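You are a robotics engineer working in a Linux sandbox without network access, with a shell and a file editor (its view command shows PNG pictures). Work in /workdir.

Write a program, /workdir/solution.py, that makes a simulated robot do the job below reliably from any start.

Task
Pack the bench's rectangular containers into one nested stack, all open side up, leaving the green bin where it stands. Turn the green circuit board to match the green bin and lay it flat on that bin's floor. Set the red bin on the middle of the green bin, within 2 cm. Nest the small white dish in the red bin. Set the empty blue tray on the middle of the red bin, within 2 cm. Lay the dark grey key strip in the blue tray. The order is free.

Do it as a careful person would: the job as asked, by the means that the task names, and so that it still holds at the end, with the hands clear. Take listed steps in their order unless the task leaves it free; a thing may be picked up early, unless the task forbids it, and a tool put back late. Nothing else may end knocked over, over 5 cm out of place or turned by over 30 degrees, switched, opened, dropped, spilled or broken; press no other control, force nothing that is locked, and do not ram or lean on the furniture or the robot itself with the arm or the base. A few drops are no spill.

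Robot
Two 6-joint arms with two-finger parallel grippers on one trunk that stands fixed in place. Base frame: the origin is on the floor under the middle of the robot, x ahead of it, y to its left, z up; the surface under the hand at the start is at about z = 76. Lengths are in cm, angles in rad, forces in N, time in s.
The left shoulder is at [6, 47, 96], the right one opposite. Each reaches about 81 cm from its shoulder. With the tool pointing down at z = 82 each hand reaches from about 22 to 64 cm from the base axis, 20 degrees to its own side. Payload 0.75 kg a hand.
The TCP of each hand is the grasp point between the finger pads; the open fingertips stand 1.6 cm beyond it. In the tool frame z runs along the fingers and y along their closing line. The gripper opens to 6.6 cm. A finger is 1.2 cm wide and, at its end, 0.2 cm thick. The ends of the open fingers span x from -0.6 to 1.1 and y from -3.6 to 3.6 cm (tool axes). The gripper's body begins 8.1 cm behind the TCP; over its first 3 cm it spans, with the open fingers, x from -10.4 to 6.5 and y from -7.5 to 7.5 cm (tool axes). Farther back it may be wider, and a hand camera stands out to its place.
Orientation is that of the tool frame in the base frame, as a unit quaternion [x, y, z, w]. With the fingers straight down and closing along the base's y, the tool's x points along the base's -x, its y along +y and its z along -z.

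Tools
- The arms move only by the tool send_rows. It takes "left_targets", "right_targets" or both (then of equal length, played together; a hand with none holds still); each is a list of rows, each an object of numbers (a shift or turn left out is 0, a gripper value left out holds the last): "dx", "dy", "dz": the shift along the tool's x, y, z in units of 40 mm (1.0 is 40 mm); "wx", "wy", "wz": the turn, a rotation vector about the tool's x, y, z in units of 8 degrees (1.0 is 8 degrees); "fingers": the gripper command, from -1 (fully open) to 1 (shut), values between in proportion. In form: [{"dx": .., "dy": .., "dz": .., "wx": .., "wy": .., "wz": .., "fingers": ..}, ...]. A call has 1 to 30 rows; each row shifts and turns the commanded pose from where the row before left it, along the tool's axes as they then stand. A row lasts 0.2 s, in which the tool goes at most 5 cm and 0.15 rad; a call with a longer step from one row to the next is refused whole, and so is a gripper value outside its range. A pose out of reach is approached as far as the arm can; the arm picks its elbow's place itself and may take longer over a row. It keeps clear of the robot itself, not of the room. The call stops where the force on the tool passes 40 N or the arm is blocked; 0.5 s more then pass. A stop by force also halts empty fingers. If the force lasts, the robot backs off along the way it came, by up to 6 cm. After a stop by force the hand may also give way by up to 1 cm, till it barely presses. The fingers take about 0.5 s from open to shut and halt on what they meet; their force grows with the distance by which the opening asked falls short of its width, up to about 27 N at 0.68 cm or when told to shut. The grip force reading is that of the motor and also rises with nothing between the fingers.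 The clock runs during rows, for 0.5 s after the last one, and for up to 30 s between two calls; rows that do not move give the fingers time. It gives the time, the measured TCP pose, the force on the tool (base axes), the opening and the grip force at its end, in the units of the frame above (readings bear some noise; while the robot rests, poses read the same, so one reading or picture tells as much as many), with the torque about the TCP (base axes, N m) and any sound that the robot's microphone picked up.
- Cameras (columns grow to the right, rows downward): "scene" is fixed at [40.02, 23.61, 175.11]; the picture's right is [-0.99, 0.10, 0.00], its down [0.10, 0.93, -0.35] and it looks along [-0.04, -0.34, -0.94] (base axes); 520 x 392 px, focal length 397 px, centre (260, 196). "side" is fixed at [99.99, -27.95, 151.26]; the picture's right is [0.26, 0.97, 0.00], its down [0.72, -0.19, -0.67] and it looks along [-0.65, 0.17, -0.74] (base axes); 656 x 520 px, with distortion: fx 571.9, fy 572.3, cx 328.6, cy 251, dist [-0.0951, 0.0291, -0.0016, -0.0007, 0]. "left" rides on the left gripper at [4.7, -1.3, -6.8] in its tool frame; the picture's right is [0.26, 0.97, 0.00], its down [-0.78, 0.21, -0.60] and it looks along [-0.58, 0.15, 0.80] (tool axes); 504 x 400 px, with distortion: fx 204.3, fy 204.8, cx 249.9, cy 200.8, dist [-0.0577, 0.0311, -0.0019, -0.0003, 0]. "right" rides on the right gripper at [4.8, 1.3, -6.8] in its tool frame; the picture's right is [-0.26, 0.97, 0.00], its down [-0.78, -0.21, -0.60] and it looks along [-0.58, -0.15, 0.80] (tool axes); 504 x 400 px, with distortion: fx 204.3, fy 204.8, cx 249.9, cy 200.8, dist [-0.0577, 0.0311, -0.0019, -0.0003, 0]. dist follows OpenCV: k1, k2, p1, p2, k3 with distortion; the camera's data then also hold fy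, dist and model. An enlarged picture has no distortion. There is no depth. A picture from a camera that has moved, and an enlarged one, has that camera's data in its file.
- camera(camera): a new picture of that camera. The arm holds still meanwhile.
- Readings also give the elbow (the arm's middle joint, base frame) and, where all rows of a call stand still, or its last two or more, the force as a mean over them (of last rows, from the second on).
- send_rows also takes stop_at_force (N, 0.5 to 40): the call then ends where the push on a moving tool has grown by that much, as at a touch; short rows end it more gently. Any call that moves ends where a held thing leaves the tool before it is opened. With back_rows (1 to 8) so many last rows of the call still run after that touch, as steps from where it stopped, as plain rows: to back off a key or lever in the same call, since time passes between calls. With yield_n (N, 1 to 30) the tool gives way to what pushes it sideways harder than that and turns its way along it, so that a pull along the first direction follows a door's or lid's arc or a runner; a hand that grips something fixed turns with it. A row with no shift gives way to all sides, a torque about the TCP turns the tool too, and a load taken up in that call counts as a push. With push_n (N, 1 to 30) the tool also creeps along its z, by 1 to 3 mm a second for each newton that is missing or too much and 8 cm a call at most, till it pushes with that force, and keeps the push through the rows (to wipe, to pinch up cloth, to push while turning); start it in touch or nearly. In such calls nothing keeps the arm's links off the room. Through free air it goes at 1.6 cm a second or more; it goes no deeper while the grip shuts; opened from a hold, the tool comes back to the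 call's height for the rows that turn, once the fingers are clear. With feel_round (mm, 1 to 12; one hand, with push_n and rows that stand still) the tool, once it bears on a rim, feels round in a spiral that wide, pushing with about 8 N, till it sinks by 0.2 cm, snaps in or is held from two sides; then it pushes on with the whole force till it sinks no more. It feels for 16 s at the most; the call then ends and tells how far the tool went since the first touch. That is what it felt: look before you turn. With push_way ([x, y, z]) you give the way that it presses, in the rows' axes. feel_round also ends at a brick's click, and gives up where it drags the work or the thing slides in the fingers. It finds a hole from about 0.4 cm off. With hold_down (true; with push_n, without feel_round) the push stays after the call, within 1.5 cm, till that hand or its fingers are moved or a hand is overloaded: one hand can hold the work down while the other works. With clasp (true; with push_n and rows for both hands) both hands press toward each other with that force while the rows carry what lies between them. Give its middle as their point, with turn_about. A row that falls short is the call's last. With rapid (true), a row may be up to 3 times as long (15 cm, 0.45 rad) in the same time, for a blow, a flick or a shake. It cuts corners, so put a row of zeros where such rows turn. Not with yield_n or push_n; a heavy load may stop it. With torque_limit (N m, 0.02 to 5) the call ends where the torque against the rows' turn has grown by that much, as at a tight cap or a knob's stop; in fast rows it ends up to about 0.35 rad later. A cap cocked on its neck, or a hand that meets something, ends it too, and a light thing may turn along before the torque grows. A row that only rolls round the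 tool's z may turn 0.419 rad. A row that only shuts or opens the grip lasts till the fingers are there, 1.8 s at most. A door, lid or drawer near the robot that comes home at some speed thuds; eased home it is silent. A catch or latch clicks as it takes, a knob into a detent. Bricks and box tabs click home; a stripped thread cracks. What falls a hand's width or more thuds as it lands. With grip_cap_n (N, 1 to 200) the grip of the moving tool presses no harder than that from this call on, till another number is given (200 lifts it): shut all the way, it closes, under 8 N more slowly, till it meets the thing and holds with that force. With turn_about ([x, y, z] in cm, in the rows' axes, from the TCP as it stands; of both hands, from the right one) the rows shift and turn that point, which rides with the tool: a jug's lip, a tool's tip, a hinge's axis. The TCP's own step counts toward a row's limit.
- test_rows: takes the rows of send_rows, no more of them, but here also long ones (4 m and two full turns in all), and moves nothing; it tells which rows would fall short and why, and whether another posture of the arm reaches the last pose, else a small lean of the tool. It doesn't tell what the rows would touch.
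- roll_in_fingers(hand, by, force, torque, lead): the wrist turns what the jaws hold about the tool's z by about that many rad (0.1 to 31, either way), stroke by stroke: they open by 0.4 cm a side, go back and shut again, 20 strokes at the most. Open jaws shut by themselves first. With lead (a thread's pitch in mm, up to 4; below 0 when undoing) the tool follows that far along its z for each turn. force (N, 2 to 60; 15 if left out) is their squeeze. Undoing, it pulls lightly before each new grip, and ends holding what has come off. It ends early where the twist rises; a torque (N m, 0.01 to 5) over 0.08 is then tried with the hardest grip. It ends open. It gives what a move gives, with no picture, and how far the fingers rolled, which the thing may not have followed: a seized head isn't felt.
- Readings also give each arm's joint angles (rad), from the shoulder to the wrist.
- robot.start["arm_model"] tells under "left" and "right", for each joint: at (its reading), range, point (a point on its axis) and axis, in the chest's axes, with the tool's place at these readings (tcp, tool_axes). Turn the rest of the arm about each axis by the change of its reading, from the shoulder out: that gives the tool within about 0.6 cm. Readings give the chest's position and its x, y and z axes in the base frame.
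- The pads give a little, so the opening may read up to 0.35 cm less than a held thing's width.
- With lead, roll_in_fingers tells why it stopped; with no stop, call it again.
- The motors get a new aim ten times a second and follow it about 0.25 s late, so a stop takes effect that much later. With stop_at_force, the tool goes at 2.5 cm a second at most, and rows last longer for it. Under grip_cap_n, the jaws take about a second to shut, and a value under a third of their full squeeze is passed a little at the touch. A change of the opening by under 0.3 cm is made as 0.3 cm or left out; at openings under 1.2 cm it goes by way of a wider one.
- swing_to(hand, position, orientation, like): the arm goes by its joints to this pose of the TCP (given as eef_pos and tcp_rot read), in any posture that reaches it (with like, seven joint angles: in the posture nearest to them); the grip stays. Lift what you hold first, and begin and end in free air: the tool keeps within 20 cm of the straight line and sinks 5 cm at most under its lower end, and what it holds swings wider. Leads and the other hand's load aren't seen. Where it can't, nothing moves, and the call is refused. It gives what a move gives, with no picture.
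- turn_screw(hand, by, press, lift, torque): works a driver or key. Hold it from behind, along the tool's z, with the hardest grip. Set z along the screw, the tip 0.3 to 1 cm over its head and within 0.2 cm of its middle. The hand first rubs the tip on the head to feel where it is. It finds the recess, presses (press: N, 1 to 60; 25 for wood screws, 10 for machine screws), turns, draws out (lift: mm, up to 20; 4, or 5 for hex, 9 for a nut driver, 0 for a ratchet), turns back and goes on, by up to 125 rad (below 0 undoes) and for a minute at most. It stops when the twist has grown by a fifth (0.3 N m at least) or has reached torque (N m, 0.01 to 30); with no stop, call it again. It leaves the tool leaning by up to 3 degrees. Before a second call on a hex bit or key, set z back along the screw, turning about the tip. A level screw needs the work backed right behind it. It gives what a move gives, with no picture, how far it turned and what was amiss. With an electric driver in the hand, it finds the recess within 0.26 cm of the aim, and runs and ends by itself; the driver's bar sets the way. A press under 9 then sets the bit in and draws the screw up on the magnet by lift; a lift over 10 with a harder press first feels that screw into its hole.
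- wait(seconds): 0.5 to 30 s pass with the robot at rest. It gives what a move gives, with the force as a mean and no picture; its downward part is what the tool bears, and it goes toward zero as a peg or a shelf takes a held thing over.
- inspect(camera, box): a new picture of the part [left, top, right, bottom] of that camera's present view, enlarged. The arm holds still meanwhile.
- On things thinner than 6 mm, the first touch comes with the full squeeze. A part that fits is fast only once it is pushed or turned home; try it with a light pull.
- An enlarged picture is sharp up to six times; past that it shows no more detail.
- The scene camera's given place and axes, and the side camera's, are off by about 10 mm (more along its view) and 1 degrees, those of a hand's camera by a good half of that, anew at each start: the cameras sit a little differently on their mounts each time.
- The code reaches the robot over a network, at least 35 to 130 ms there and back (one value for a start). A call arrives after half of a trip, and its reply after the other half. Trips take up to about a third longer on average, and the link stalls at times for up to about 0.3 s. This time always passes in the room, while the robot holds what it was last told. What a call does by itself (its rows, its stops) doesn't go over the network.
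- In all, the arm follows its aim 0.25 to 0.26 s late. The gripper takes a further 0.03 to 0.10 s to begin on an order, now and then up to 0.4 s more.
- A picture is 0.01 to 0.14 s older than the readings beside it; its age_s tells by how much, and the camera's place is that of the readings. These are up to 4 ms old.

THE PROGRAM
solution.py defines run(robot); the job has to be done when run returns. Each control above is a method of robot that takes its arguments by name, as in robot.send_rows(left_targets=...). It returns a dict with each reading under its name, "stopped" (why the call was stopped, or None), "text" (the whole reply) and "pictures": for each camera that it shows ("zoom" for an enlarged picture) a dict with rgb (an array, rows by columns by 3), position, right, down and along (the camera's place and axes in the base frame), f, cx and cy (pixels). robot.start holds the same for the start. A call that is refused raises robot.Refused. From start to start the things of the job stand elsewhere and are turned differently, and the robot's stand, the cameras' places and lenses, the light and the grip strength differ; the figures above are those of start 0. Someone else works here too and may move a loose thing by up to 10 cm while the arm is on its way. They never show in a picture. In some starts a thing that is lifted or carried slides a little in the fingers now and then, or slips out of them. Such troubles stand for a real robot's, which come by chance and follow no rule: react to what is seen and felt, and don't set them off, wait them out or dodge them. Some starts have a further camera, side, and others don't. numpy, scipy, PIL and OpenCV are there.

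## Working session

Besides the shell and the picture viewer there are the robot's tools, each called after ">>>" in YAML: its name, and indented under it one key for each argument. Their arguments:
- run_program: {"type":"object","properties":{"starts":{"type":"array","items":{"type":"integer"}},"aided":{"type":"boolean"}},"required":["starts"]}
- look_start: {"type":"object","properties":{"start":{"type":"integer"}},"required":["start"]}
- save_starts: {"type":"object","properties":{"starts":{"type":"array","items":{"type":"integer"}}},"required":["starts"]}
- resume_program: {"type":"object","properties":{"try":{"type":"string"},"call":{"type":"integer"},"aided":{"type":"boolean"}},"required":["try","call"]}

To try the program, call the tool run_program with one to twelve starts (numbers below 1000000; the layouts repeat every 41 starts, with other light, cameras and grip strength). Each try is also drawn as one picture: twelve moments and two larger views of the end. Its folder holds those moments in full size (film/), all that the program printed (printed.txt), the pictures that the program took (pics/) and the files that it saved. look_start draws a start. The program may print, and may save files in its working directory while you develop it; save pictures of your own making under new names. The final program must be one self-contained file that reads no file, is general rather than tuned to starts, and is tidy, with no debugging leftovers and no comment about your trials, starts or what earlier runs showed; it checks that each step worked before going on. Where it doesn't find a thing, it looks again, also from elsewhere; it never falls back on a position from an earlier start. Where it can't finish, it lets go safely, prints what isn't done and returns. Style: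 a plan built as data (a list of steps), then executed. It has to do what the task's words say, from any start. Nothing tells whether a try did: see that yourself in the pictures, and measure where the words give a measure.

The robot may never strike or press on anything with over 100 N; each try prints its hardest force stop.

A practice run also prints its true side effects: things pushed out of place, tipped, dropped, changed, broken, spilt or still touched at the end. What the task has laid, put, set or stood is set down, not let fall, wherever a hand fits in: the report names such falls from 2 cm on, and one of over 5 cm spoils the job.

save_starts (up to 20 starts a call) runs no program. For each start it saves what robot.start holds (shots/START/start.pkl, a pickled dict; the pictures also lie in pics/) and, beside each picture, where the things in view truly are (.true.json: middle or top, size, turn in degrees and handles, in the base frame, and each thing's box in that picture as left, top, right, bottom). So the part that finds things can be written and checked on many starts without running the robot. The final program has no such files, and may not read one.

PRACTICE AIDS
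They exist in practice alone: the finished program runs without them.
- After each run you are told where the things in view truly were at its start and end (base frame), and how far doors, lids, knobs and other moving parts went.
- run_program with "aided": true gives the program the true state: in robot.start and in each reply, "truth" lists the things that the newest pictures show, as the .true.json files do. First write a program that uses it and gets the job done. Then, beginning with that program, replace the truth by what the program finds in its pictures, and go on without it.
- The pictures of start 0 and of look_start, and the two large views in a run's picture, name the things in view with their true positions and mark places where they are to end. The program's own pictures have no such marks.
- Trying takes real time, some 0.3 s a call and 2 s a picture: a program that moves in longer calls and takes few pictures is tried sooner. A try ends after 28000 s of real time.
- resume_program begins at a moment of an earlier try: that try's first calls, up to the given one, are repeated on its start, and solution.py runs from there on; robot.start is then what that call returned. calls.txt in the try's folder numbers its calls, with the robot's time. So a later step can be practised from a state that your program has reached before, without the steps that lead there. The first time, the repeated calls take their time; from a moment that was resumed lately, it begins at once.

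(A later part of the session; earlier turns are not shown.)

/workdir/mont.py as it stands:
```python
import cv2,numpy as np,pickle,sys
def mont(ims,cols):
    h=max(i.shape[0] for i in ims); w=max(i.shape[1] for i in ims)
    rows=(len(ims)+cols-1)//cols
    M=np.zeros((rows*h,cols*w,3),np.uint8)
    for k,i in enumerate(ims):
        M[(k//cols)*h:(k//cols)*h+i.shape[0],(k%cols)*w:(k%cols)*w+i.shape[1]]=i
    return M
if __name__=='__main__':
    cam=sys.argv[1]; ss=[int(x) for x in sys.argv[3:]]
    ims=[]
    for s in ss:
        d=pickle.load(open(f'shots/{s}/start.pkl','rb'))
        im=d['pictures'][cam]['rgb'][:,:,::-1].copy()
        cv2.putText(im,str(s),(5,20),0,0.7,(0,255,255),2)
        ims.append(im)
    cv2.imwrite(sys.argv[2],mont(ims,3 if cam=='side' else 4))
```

View /workdir/viz/a.png

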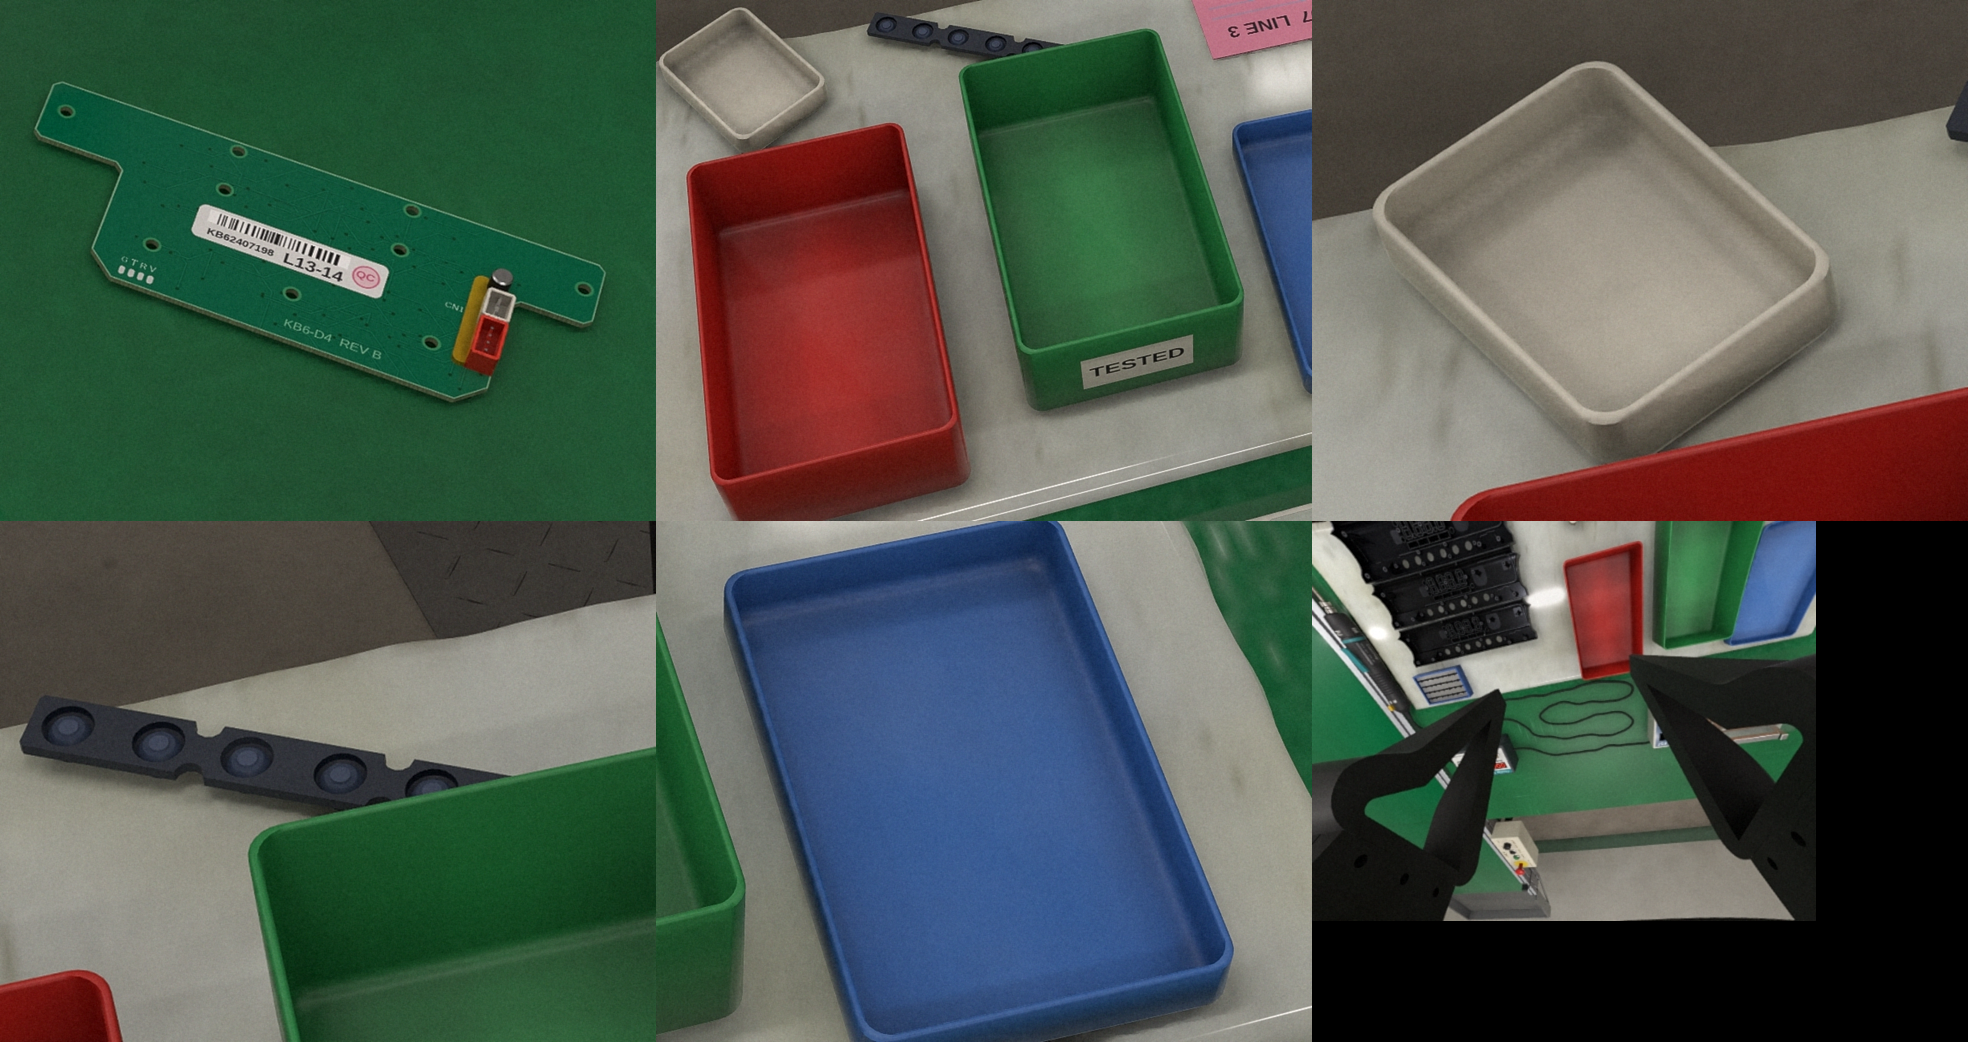

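View /workdir/viz/b.png

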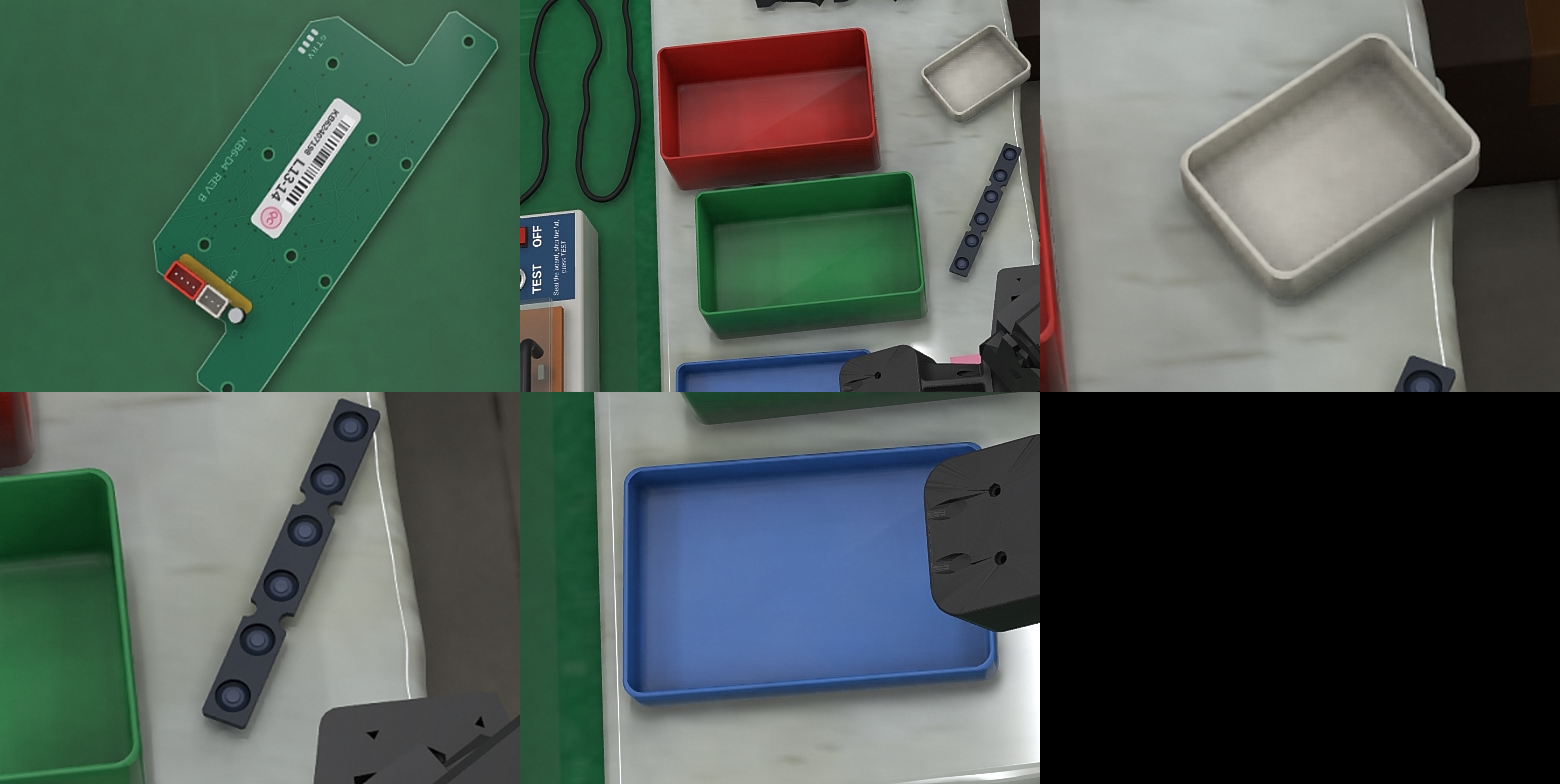

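```bash
mkdir -p /workdir/dev; cd /workdir/dev; cat > kin0.py <<'E'
import numpy as np, pickle
from scipy.spatial.transform import Rotation as Rot
def Rz(a): c,s=np.cos(a),np.sin(a); return np.array([[c,-s,0],[s,c,0],[0,0,1.]])
def Ry(a): c,s=np.cos(a),np.sin(a); return np.array([[c,0,s],[0,1,0],[-s,0,c]])
def Rx(a): c,s=np.cos(a),np.sin(a); return np.array([[1,0,0],[0,c,-s],[0,s,c]])
def T(R,p): M=np.eye(4); M[:3,:3]=R; M[:3,3]=p; return M
L1,L2,L3,OFF=30.594,30.0,19.98,0.1974
SH={'left':np.array([6,47,96.]),'right':np.array([6,-47,96.])}
SG={'left':np.array([-1,1,1,-1,1,-1.]),'right':np.ones(6)}
def q6(side,j): return np.array(j)[[0,1,3,4,5,6]]*SG[side]
def fk(side,q):
    A=Rz(q[0]); e=SH[side]+A@Ry(q[1]+OFF)@[0,0,L1]
    F=A@Ry(q[1]+q[2]); w=e+F@[0,0,L2]
    R=F@Rz(q[3])@Ry(q[4])@Rz(q[5])
    return T(R,w+R[:,2]*L3)
def ik(side,M):
    R=M[:3,:3]; w=M[:3,3]-L3*R[:,2]-SH[side]
    az=np.arctan2(w[1],w[0]); r=np.hypot(w[0],w[1]); d=np.hypot(r,w[2])
    c=(d*d-L1*L1-L2*L2)/(2*L1*L2)
    if c>1: return None
    b=np.arccos(c)
    a=np.arctan2(r,w[2])-np.arctan2(L2*np.sin(b),L1+L2*np.cos(b))
    q1=a-OFF; q2=b+OFF
    W=(Rz(az)@Ry(q1+q2)).T@R
    q4=np.arccos(np.clip(W[2,2],-1,1)); q3=np.arctan2(W[1,2],W[0,2]); q5=np.arctan2(W[2,1],-W[2,0])
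    return np.array([az,q1,q2,q3,q4,q5])
def pose(r,side): return T(Rot.from_quat(r[side+'_tcp_rot']).as_matrix(),r[side+'_eef_pos'])
def down(p,yaw=0,lean=0,roll=0):
    return T(Rz(np.radians(yaw))@Ry(np.pi-np.radians(lean))@Rx(np.radians(roll)),p)
class Dev:
    def __init__(s,robot):
        s.r=robot; s.last=robot.start; s.cmd={a:pose(robot.start,a) for a in SH}; s.log=[]
        s.note('start',robot.start)
    def note(s,tag,r):
        s.log.append(dict(tag=tag,r=r,cmd={a:s.cmd[a].copy() for a in SH},state={k:v for k,v in s.last.items() if k not in('pictures','truth')}))
    def rows(s,side,G,step=3.0,turn=0.1,n=None):
        C=s.cmd[side]; w=Rot.from_matrix(C[:3,:3].T@G[:3,:3]).as_rotvec(); d=G[:3,3]-C[:3,3]
        n=n or max(1,int(np.ceil(max(np.linalg.norm(d)/step,np.linalg.norm(w)/turn))))
        out=[]; R=C[:3,:3]
        for i in range(n):
            dd=R.T@d/n/4; ww=w/n/np.radians(8)
            out.append(dict(dx=dd[0],dy=dd[1],dz=dd[2],wx=ww[0],wy=ww[1],wz=ww[2])); R=R@Rot.from_rotvec(w/n).as_matrix()
        return [{k:float(v) for k,v in o.items()} for o in out]
    def move(s,side,G,fingers=None,tag='move',kw={},**k):
        rows=s.rows(side,G,**k)
        if fingers is not None: rows[0]['fingers']=fingers
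        while rows:
            r=s.r.send_rows(**{side+'_targets':rows[:30]},**kw); rows=rows[30:]
            if r['stopped']: print('STOPPED',r['stopped'])
        s.cmd[side]=G.copy(); s.last=r; s.note(tag,r); return r
    def grip(s,side,f,n=3,**kw):
        r=s.r.send_rows(**{side+'_targets':[{'fingers':f}]+[{}]*(n-1)},**kw); s.last=r; s.note('grip',r); return r
    def cam(s,c,tag='cam'):
        r=s.r.camera(camera=c); s.note(tag,r); return r['pictures'][c]
    def zoom(s,c,box,tag='zoom'):
        r=s.r.inspect(camera=c,box=[int(b) for b in box]); s.note(tag,r); return r['pictures']['zoom']
    def zoom_at(s,c,X,half,tag='zoom'):
        p=s.r.start['pictures'][c]; d=np.asarray(X,float)-p['position']; z=d@p['along']
        u,v=p['cx']+p['f']*(d@p['right'])/z, p['cy']+p['f']*(d@p['down'])/z; h=p['f']*half/z
        H,W=p['rgb'].shape[:2]
        return s.zoom(c,[max(0,u-h),max(0,v-h*H/W),min(W,u+h),min(H,v+h*H/W)],tag)
    def save(s): pickle.dump(s.log,open('log.pkl','wb'))
if __name__=='__main__':
    for st in range(6):
        d=pickle.load(open(f'/workdir/shots/{st}/start.pkl','rb'))
        for a in SH:
            q=q6(a,d['arm_model'][a]['at']); M=fk(a,q)
            print(np.round(M[:3,3]-[0,0,96]-d['arm_model'][a]['tcp'],3),np.abs(M[:3,:3].T-d['arm_model'][a]['tool_axes']).max().round(4),np.round(ik(a,pose(d,a))-q,3))
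E
python3 kin0.py
cat > ../solution.py <<'E'
import sys; sys.path.insert(0,'/workdir/dev')
from kin0 import *
def run(robot):
    D=Dev(robot)
    D.move('left',down([35,30,105],-20))
    a='right'
    # gripper portraits for the side camera
    side=robot.start['pictures']['side']
    v=side['along']; rgt=side['right']; dn=side['down']
    P=np.array([48,-30,100.])
    for k,ang in enumerate([0,90,180,270]):
        # tool z along picture's down as far as possible
        z=dn; x=np.cos(np.radians(ang))*v+np.sin(np.radians(ang))*np.cross(z,v); x-= z*(x@z); x/=np.linalg.norm(x)
        R=np.c_[x,np.cross(z,x),z]
        R=Rot.from_matrix(R).as_matrix()
        q=ik(a,T(R,P)); print(ang,q)
        try:
            r=robot.swing_to(hand=a,position=P.tolist(),orientation=Rot.from_matrix(R).as_quat().tolist())
        except robot.Refused as e:
            print('refused',e); continue
        D.cmd[a]=T(R,P); D.last=r; D.note('swing',r)
        print(r['text'] if k==0 else r['right_joint angles'])
        D.zoom_at('side',P-7*z,15,f'port{ang}')
        D.zoom_at('side',P-2*z,7,f'tip{ang}')
        D.zoom_at('scene',P-7*z,16,f'sport{ang}')
        if k<2:
            D.grip(a,1.0); D.zoom_at('side',P-2*z,7,f'shut{ang}'); D.cam(a); print(D.last['right_width'],D.last['right_finger_force']); D.grip(a,-1.0)
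    G=down([42,-28,98],20)
    r=robot.swing_to(hand=a,position=G[:3,3].tolist(),orientation=Rot.from_matrix(G[:3,:3]).as_quat().tolist(),like=[0.3,0,0,1.6,0,1.5,0])
    D.cmd[a]=G; D.last=r; D.note('swing',r)
    rng=np.random.default_rng(0)
    for i in range(24):
        while True:
            G=down([rng.uniform(40,60),rng.uniform(-38,-10),rng.uniform(88,98)],rng.uniform(-60,100),rng.uniform(-20,25),rng.uniform(-10,10))
            q=ik(a,G)
            if q is not None and q[2]>0.85 and q[4]<2.1: break
        D.move(a,G); D.cam(a,'survey')
        print(np.round(q,2),np.round(q-q6(a,D.last[a+'_joint angles']),3),D.last[a+'_wrist_force'])
    D.save()
E
```

```text
[ 0.01  -0.031 -0.034] 0.0008 [ 0.    -0.003  0.004 -0.    -0.002  0.   ]
[0.036 0.006 0.   ] 0.0009 [-0.001 -0.002  0.002  0.     0.    -0.   ]
[ 0.007 -0.024 -0.035] 0.0008 [-0.    -0.003  0.004  0.002 -0.001  0.   ]
[0.032 0.003 0.01 ] 0.0008 [ 0.    -0.001  0.001 -0.    -0.     0.001]
[ 0.014 -0.029 -0.039] 0.0008 [-0.    -0.002  0.001  0.002 -0.001 -0.   ]
[ 0.033  0.012 -0.009] 0.0008 [ 0.001 -0.002  0.002 -0.001 -0.001  0.001]
[0.037 0.005 0.001] 0.0009 [-0.001 -0.002  0.002  0.    -0.002 -0.001]
[ 0.033  0.01  -0.   ] 0.0009 [-0.001 -0.003  0.004  0.    -0.003  0.   ]
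[ 0.038  0.007 -0.003] 0.0009 [-0.001 -0.001  0.001  0.001  0.    -0.001]
[0.032 0.004 0.012] 0.0008 [-0.    -0.002  0.001  0.001 -0.     0.001]
[ 0.017 -0.034 -0.037] 0.0008 [-0.    -0.002  0.002  0.001 -0.001  0.   ]
[0.037 0.017 0.001] 0.0008 [-0.    -0.001  0.001  0.     0.001  0.001]
```

>>> run_program:
  starts: [0]
  aided: true

```text
start 0: the program ran to its end; ended at 101 s after 74 calls; force stops 0; side effects: none; picture: runs/005_start0/film.png
truly, at the start (base frame, cm): circuit board middle [51.5, 16.9, 75.8], turned 49.0 degrees; green tested bin top [50.8, -20.5, 76.2], turned 90.0 degrees; red reject bin middle [53.5, -34.8, 79.0], turned -90.0 degrees; green tested bin middle [50.8, -20.5, 79.0], turned 90.0 degrees; screw dish middle [35.3, -37.6, 76.9], turned -149.0 degrees; red reject bin top [53.5, -34.8, 76.2], turned -90.0 degrees; key strip tray middle [54.8, -7.2, 77.1], turned -92.0 degrees; silicone key strip middle [35.9, -24.3, 76.4], turned 62.0 degrees; key strip tray top [54.8, -7.2, 76.2], turned -92.0 degrees; lot card middle [36.6, -5.0, 76.1], turned -90.0 degrees; panel housing middle [36.9, -59.9, 77.5], turned -90.0 degrees; panel housing middle [43.9, -59.9, 77.5], turned -90.0 degrees; panel housing middle [51.0, -60.2, 77.5], turned -90.0 degrees; inspection stamp middle [40.0, 38.5, 79.2], turned 0.0 degrees
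truly, at the end (base frame, cm): circuit board middle [51.5, 16.9, 75.8], turned 49.0 degrees; green tested bin top [50.8, -20.5, 76.2], turned 90.0 degrees; red reject bin middle [53.5, -34.8, 79.0], turned -90.0 degrees; green tested bin middle [50.8, -20.5, 79.0], turned 90.0 degrees; screw dish middle [35.3, -37.6, 76.9], turned -149.0 degrees; red reject bin top [53.5, -34.8, 76.2], turned -90.0 degrees; key strip tray middle [54.8, -7.2, 77.1], turned -92.0 degrees; silicone key strip middle [35.9, -24.3, 76.4], turned 62.0 degrees; key strip tray top [54.8, -7.2, 76.2], turned -92.0 degrees; tester power switch middle [75.1, -24.3, 80.8], turned to -12.0 degrees (shut -12.0, open 12.0); test button middle [75.2, -20.5, 80.7], slid to -0.0 (shut 0.0, open 0.4); circuit board tester middle [76.2, -13.0, 79.6], turned -90.0 degrees; inspection stamp middle [40.0, 38.5, 79.2], turned 0.0 degrees; tester lid middle [76.1, -8.8, 83.4], turned to -0.0 degrees (shut 0.0, open 100.0); screwdriver cord middle [72.4, -54.4, 75.7]; panel housing middle [51.0, -60.2, 77.5], turned -90.0 degrees
truly, parts that move: tester power switch turns from -12 (shut) to 12 (open) degrees: -12 at the start, -12 to -12 on the way, -12 at the end; test button slides from 0 (shut) to 4 (open) mm: -0 at the start, -0 to -0 on the way, -0 at the end; tester lid turns from 0 (shut) to 100 (open) degrees: -0 at the start, -0 to -0 on the way, -0 at the end
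2 -0.09599001]
[0.646, 0.052, 0.0, 1.955, -0.937, 0.806, -0.096]
[ 0.46  0.65  1.23 -0.31  1.39  1.56] [-0.003 -0.005 -0.011 -0.006  0.006  0.01 ] [-18.2, -7.8, -0.4]
[ 0.45  0.76  0.86  0.34  1.56 -1.15] [ 0.004 -0.006 -0.013  0.007  0.003 -0.008] [-22.2, -10.5, -2.8]
[ 0.29  0.45  1.33 -0.28  1.16  0.93] [ 0.    -0.013 -0.015 -0.008  0.006  0.007] [-12.3, -4.1, -4.4]
[ 0.56  0.42  1.59 -0.2   1.13  1.35] [ 0.005 -0.04   0.001  0.003 -0.006  0.006] [16.1, 9.8, -3.5]
[ 0.33  0.45  1.21  0.18  1.39 -1.38] [-0.005 -0.004 -0.013  0.007  0.002 -0.007] [-18.6, -5.5, -4.6]
[ 0.36  0.62  1.2   0.09  1.3  -0.63] [ 0.004 -0.006 -0.011 -0.002 -0.009  0.012] [-18.3, -7.7, 0.3]
[ 0.67  0.65  0.88 -0.02  1.49  0.71] [ 0.005 -0.006 -0.01  -0.006 -0.002  0.01 ] [-19.3, -15.7, -6.3]
[ 0.45  0.57  1.22 -0.17  1.41 -0.96] [-0.003 -0.052  0.004 -0.    -0.007  0.   ] [22.0, 11.6, -0.6]
[ 0.84  0.28  1.59 -0.3   1.03  1.32] [ 0.002 -0.042 -0.002 -0.006 -0.002  0.004] [11.7, 11.3, -1.8]
[ 0.32  0.45  1.4  -0.02  1.52 -0.84] [-0.001 -0.003 -0.013 -0.005  0.002  0.   ] [-16.7, -4.9, -2.3]
[ 0.37  0.46  1.5  -0.09  1.28 -0.18] [ 0.005 -0.005  0.003 -0.006 -0.012  0.01 ] [0.8, 0.0, 5.4]
[ 0.81  0.75  0.91 -0.15  1.63  1.57] [ 0.005  0.005 -0.029 -0.006  0.014  0.012] [-16.9, -17.2, -3.1]
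[ 0.7   0.68  0.93 -0.25  1.64 -0.87] [-0.    -0.052  0.003 -0.005 -0.006  0.002] [22.2, 19.2, 1.0]
[ 0.54  0.84  0.91  0.23  0.99 -0.87] [-0.002 -0.004 -0.012  0.003 -0.012  0.001] [-18.6, -10.9, 1.6]
[ 0.74  0.61  0.97  0.1   1.58 -0.51] [ 0.008 -0.047 -0.015 -0.004  0.002  0.01 ] [0.9, -0.2, -8.5]
[ 0.81  0.3   1.6  -0.27  1.14  1.86] [ 0.006 -0.04   0.005 -0.012 -0.003  0.018] [12.2, 11.4, -2.3]
[ 0.54  0.53  1.13 -0.29  1.28  1.44] [ 0.004 -0.005 -0.012 -0.009  0.001  0.004] [-18.0, -10.9, -4.3]
[ 0.44  0.48  1.18  0.08  1.64 -0.08] [ 0.002 -0.024 -0.003 -0.001 -0.008 -0.   ] [-12.3, -5.2, -5.3]
[ 0.32  0.66  1.15 -0.08  1.25  0.58] [-0.    -0.012 -0.001 -0.011 -0.021  0.015] [-19.3, -5.8, 0.5]
[ 0.51  0.6   1.22 -0.18  1.07  0.48] [ 0.007 -0.052  0.004 -0.013 -0.013  0.006] [21.4, 11.8, -1.8]
[ 0.27  0.6   1.14  0.24  1.15 -0.43] [-0.001 -0.02  -0.005  0.006 -0.006 -0.007] [-15.5, -4.4, -3.6]
[ 0.73  0.72  1.06 -0.11  1.32 -0.5 ] [ 0.006 -0.005 -0.011 -0.012 -0.     0.   ] [-17.7, -15.9, -1.3]
[ 0.56  0.32  1.75 -0.1   1.2  -0.17] [-0.    -0.042  0.005 -0.004 -0.007  0.012] [13.6, 9.0, -2.4]
[ 0.22  0.62  1.22  0.23  1.2  -0.69] [-0.001 -0.007 -0.009  0.005 -0.006 -0.002] [-19.0, -5.1, -1.9]
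```

```bash
cd /workdir; head -40 runs/005_start0/printed.txt; python3 - <<'E'
import cv2,pickle
from mont import mont
L=pickle.load(open('runs/005_start0/log.pkl','rb'))
def ims(f): 
    out=[]
    for e in L:
        if f(e['tag']):
            for p in e['r']['pictures'].values():
                im=((p['rgb'][:,:,::-1]/255.)**0.6*255).astype('uint8').copy(); cv2.putText(im,e['tag'],(5,20),0,.7,(0,255,255),2); out.append(im)
    return out
cv2.imwrite('viz/a.png',mont(ims(lambda t:t.startswith(('port','tip','shut'))),3))
cv2.imwrite('viz/b.png',mont(ims(lambda t:t.startswith(('survey','cam')))[:16],4))
E
```

```text
0 [ 0.64613265  0.04380385  1.95065852 -0.94615331  0.80790322  1.47480632]
clock: 4.2
left_eef_pos: [35.06, 29.9, 104.71]
left_tcp_rot: [0.172, 0.985, -0.003, -0.006]
left_wrist_force: [10.6, -7.6, 2.6]
left_torque: [-0.19, -0.24, 0.05]
left_width: 6.61
left_finger_force: 0.0
left_joint angles: [0.527, -0.066, 0.0, 1.691, 0.01, 1.527, 0.18]
left_elbow: [9.41, 45.0, 126.28]
right_eef_pos: [47.92, -30.21, 99.94]
right_tcp_rot: [0.125, 0.906, -0.056, 0.4]
right_wrist_force: [0.9, 0.8, 6.3]
right_torque: [-0.19, 0.17, -0.37]
right_width: 6.61
right_finger_force: 0.1
right_joint angles: [0.644, 0.045, 0.0, 1.948, -0.939, 0.817, 1.475]
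right_elbow: [11.9, -42.59, 125.72]
chest position: [-0.0, 0.02, 95.99]
chest axes: [[1.0, 0.0, 0.0], [0.0, 1.0, 0.0], [0.0, 0.0, 1.0]]
0.0 21.3
90 [ 0.64613265  0.04380385  1.95065851 -0.94615331  0.80790322  3.04560264]
[0.646, 0.051, 0.0, 1.953, 2.197, -0.806, -0.091]
0.0 21.2
180 [ 0.64613265  0.04380385  1.95065852 -0.94615331  0.80790322 -1.66678634]
[0.646, 0.051, 0.0, 1.953, 2.196, -0.808, 1.471]
270 [ 0.64613265  0.04380385  1.95065851 -0.94615331  0.80790322 -0.09599001]
[0.646, 0.052, 0.0, 1.955, -0.937, 0.806, -0.096]
[ 0.46  0.65  1.23 -0.31  1.39  1.56] [-0.003 -0.005 -0.011 -0.006  0.006  0.01 ] [-18.2, -7.8, -0.4]
[ 0.45  0.76  0.86  0.34  1.56 -1.15] [ 0.004 -0.006 -0.013  0.007  0.003 -0.008] [-22.2, -10.5, -2.8]
[ 0.29  0.45  1.33 -0.28  1.16  0.93] [ 0.    -0.013 -0.015 -0.008  0.006  0.007] [-12.3, -4.1, -4.4]
[ 0.56  0.42  1.59 -0.2   1.13  1.35] [ 0.005 -0.04   0.001  0.003 -0.006  0.006] [16.1, 9.8, -3.5]
[ 0.33  0.45  1.21  0.18  1.39 -1.38] [-0.005 -0.004 -0.013  0.007  0.002 -0.007] [-18.6, -5.5, -4.6]
[ 0.36  0.62  1.2   0.09  1.3  -0.63] [ 0.004 -0.006 -0.011 -0.002 -0.009  0.012] [-18.3, -7.7, 0.3]
[ 0.67  0.65  0.88 -0.02  1.49  0.71] [ 0.005 -0.006 -0.01  -0.006 -0.002  0.01 ] [-19.3, -15.7, -6.3]
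[ 0.45  0.57  1.22 -0.17  1.41 -0.96] [-0.003 -0.052  0.004 -0.    -0.007  0.   ] [22.0, 11.6, -0.6]
[ 0.84  0.28  1.59 -0.3   1.03  1.32] [ 0.002 -0.042 -0.002 -0.006 -0.002  0.004] [11.7, 11.3, -1.8]
[ 0.32  0.45  1.4  -0.02  1.52 -0.84] [-0.001 -0.003 -0.013 -0.005  0.002  0.   ] [-16.7, -4.9, -2.3]
[ 0.37  0.46  1.5  -0.09  1.28 -0.18] [ 0.005 -0.005  0.003 -0.006 -0.012  0.01 ] [0.8, 0.0, 5.4]
[ 0.81  0.75  0.91 -0.15  1.63  1.57] [ 0.005  0.005 -0.029 -0.006  0.014  0.012] [-16.9, -17.2, -3.1]
```

View /workdir/viz/a.png

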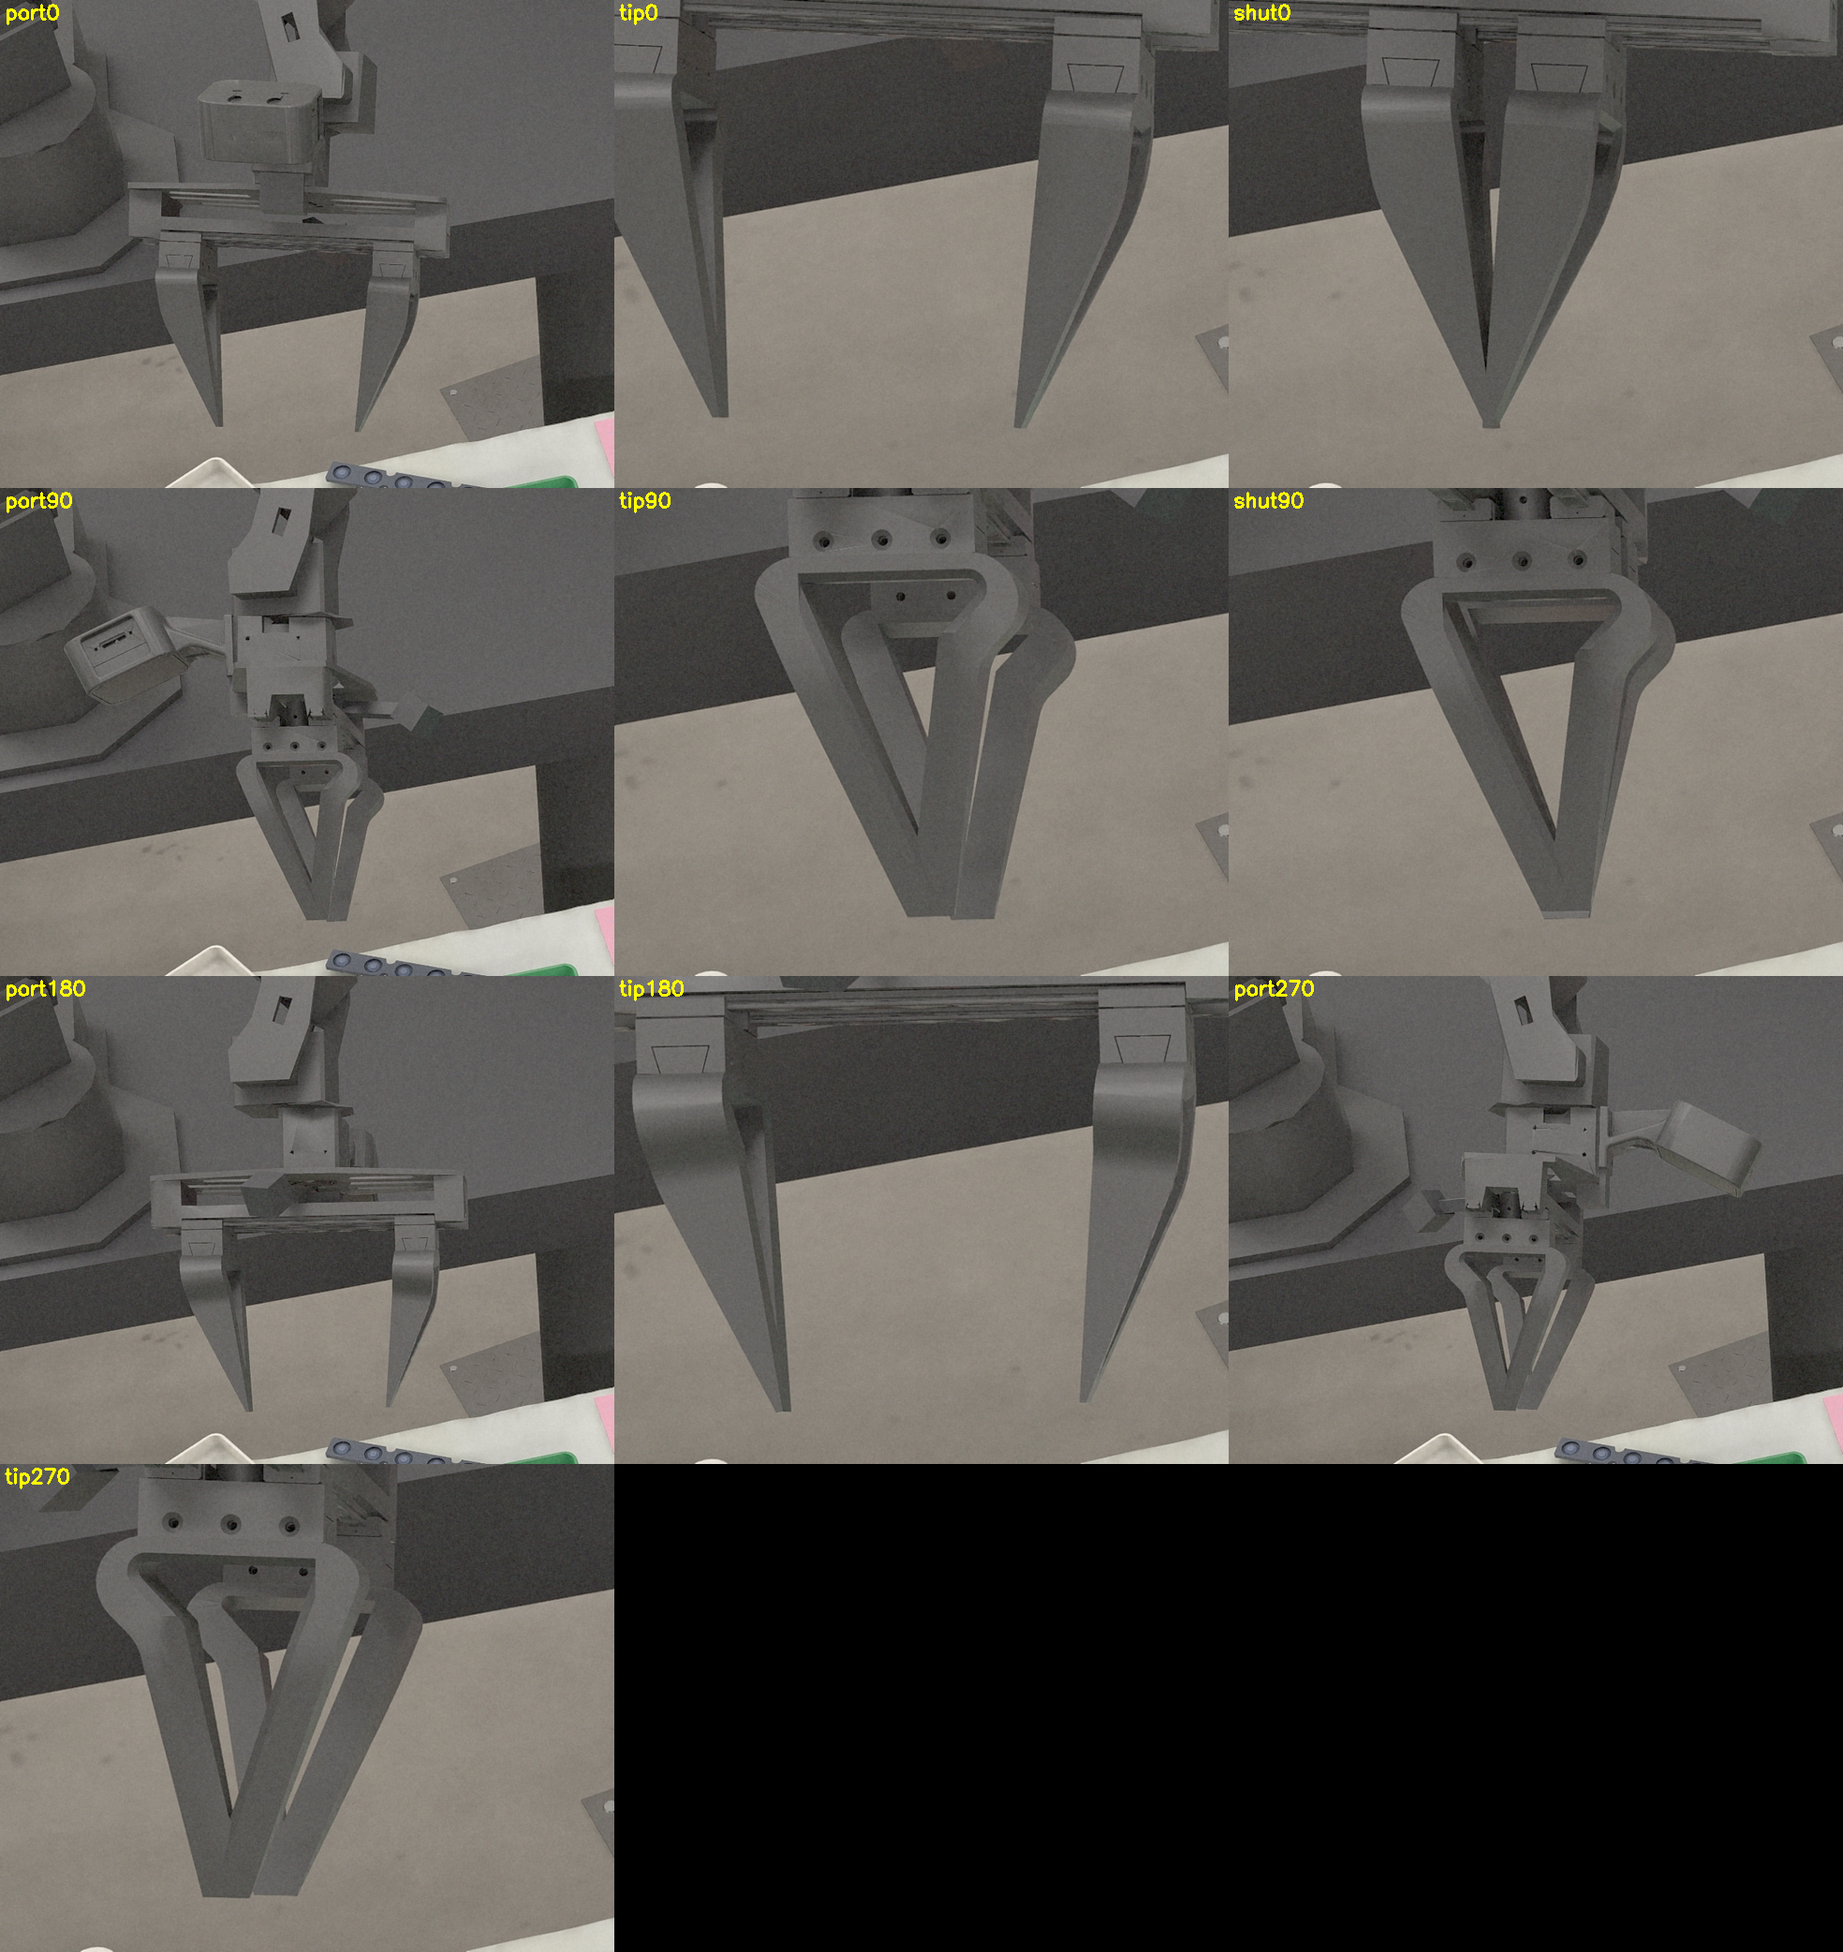

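View /workdir/viz/b.png

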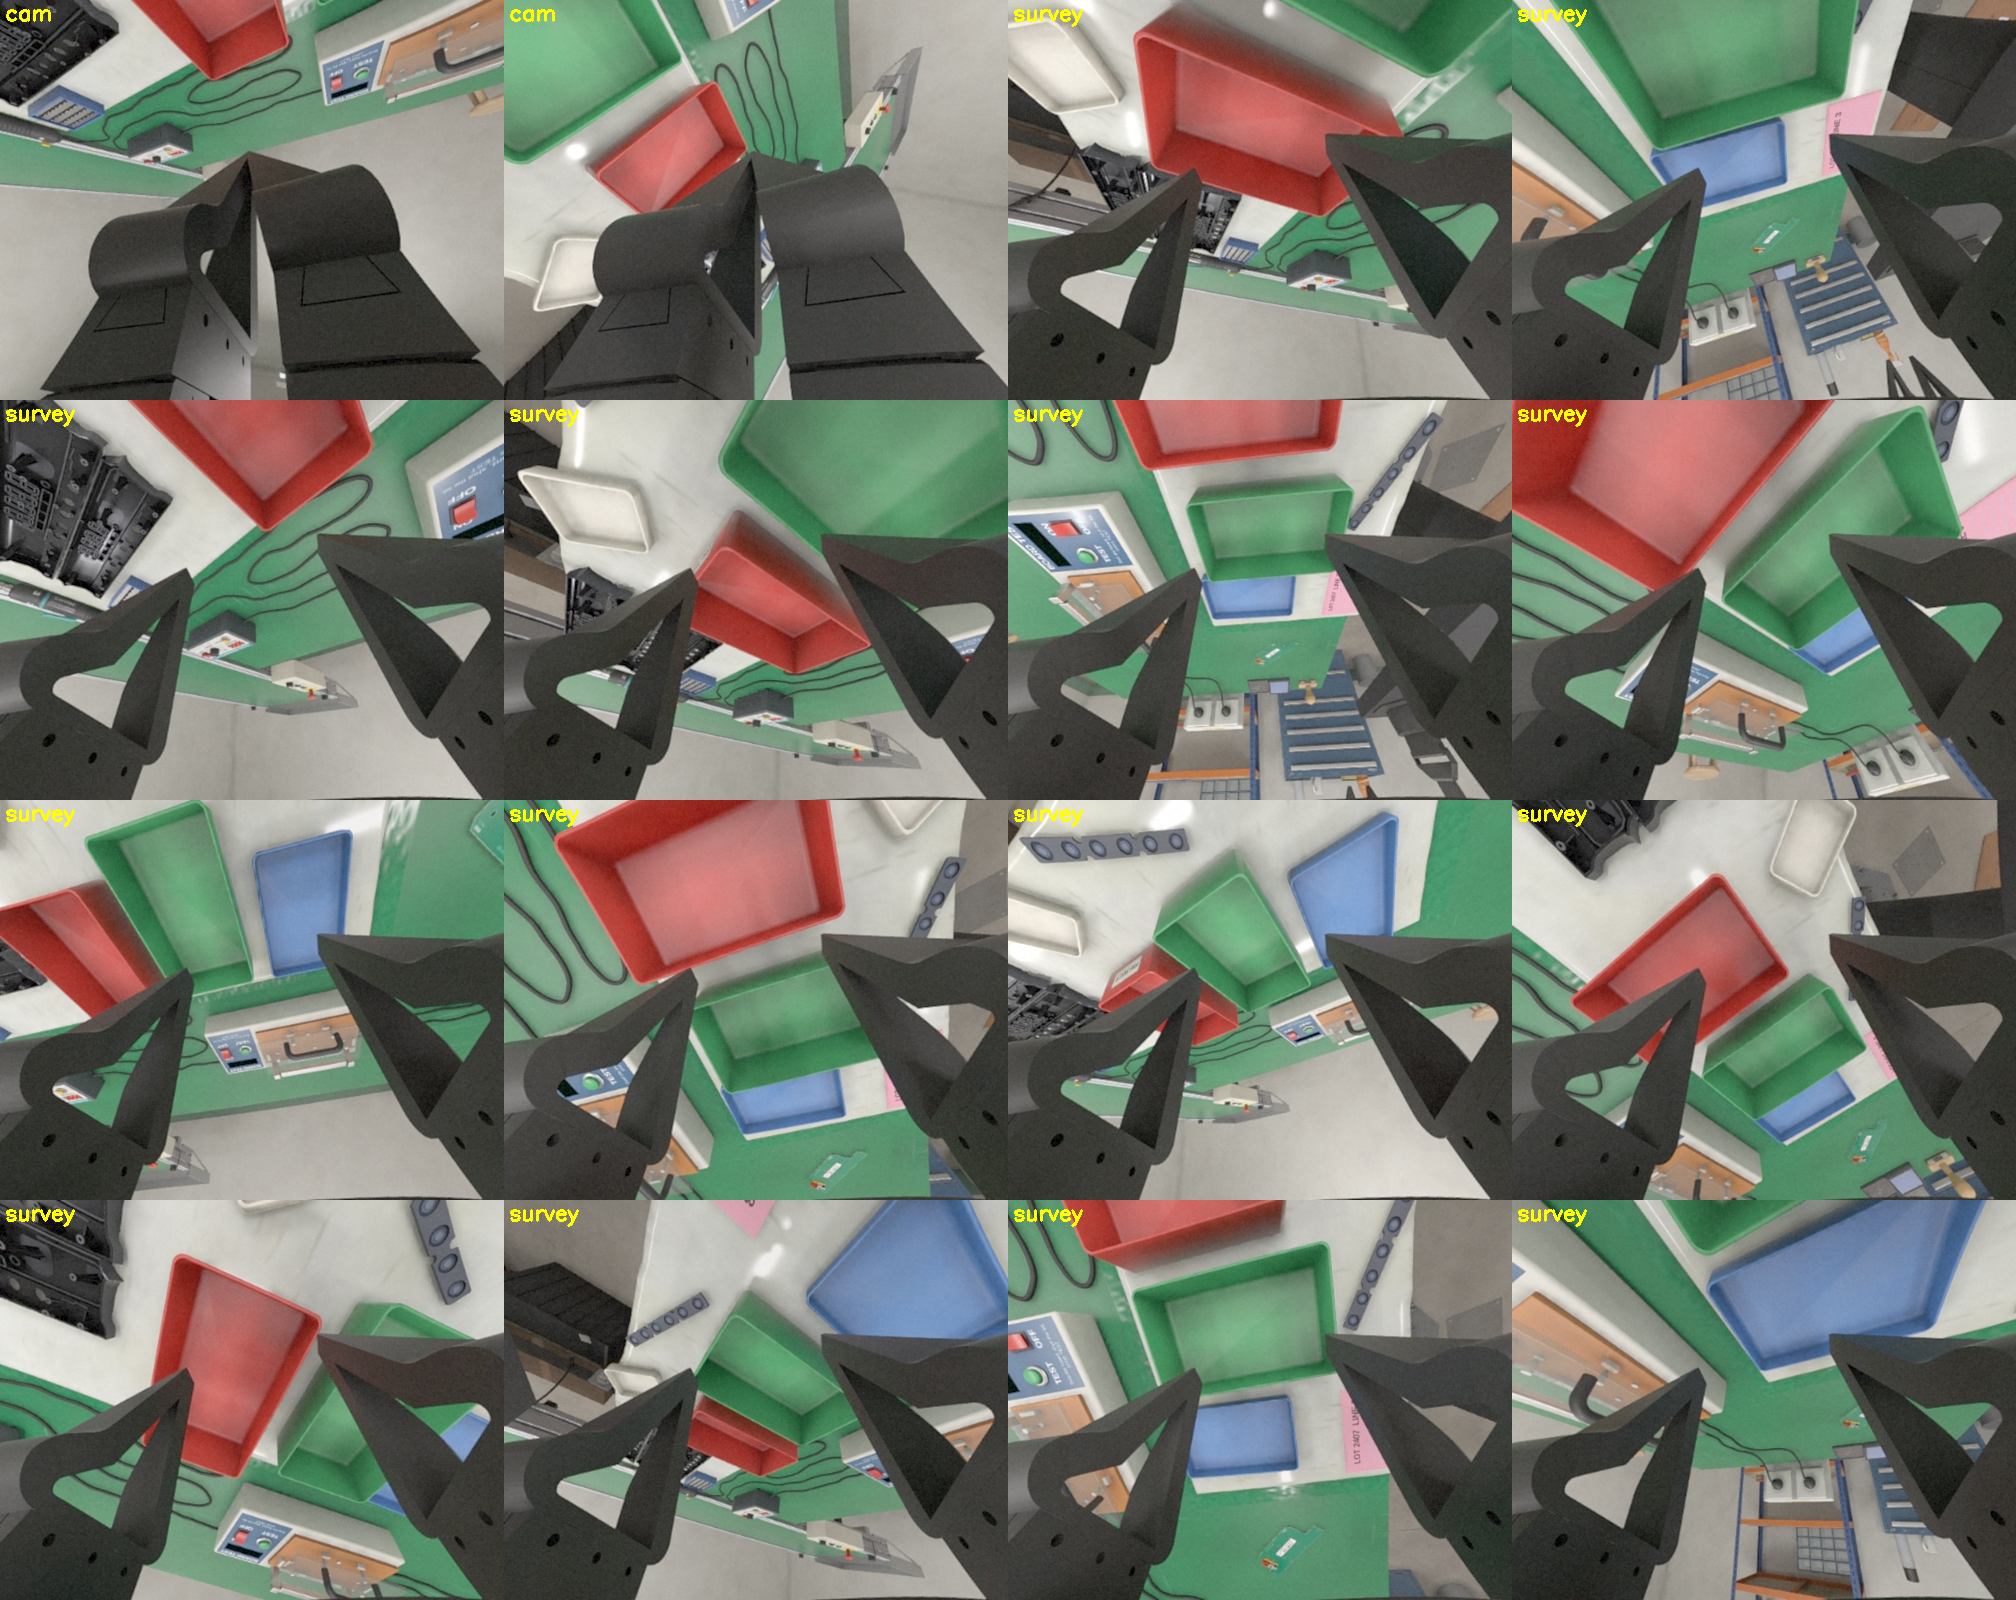

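```bash
cd /workdir; cat > dev/rect.py <<'E'
import cv2,json,numpy as np
def load(path):
    p={k:(np.array(v) if isinstance(v,list) else v) for k,v in json.load(open(path+'.json')).items()}
    p['rgb']=cv2.imread(path+'.png')[:,:,::-1].copy(); return p
def proj(p,X):
    d=X-p['position']; z=d@p['along']; x=d@p['right']/z; y=d@p['down']/z
    if 'dist' in p:
        k1,k2,p1,p2,k3=p['dist']; r2=x*x+y*y; g=1+k1*r2+k2*r2*r2
        x,y=x*g+2*p1*x*y+p2*(r2+2*x*x), y*g+p1*(r2+2*y*y)+2*p2*x*y
    return np.stack([p['cx']+p['f']*x-.5,p['cy']+p.get('fy',p['f'])*y-.5],-1)
def rect(p,c,yaw,hx,hy,s):
    u,v=np.meshgrid(np.arange(-hx*s,hx*s+1)/s,-np.arange(-hy*s,hy*s+1)/s); a=np.radians(yaw)
    X=np.stack([c[0]+u*np.cos(a)-v*np.sin(a),c[1]+u*np.sin(a)+v*np.cos(a),u*0+c[2]],-1)
    m=proj(p,X).astype(np.float32)
    im=cv2.remap(p['rgb'][:,:,::-1].copy(),m[...,0],m[...,1],cv2.INTER_CUBIC)
    im=((im/255.)**0.7*255).astype('uint8')
    for k in range(-int(hx),int(hx)+1):
        for j in range(-int(hy),int(hy)+1): cv2.circle(im,(int((k+hx)*s),int((j+hy)*s)),1 if k or j else 3,(0,255,255),-1)
    return im
E
python3 - <<'E'
import sys; sys.path.insert(0,'dev')
from rect import *
from mont import mont
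a=rect(load('runs/004_start0/pics/001_zoom'),(51.5,16.9,75.46),49,9,5,100)
b=rect(load('runs/004_start0/pics/006_zoom'),(51.5,16.9,75.46),49,9,5,100)
cv2.imwrite('viz/a.png',mont([a,b],1))
E
```

```text
(no output)
```

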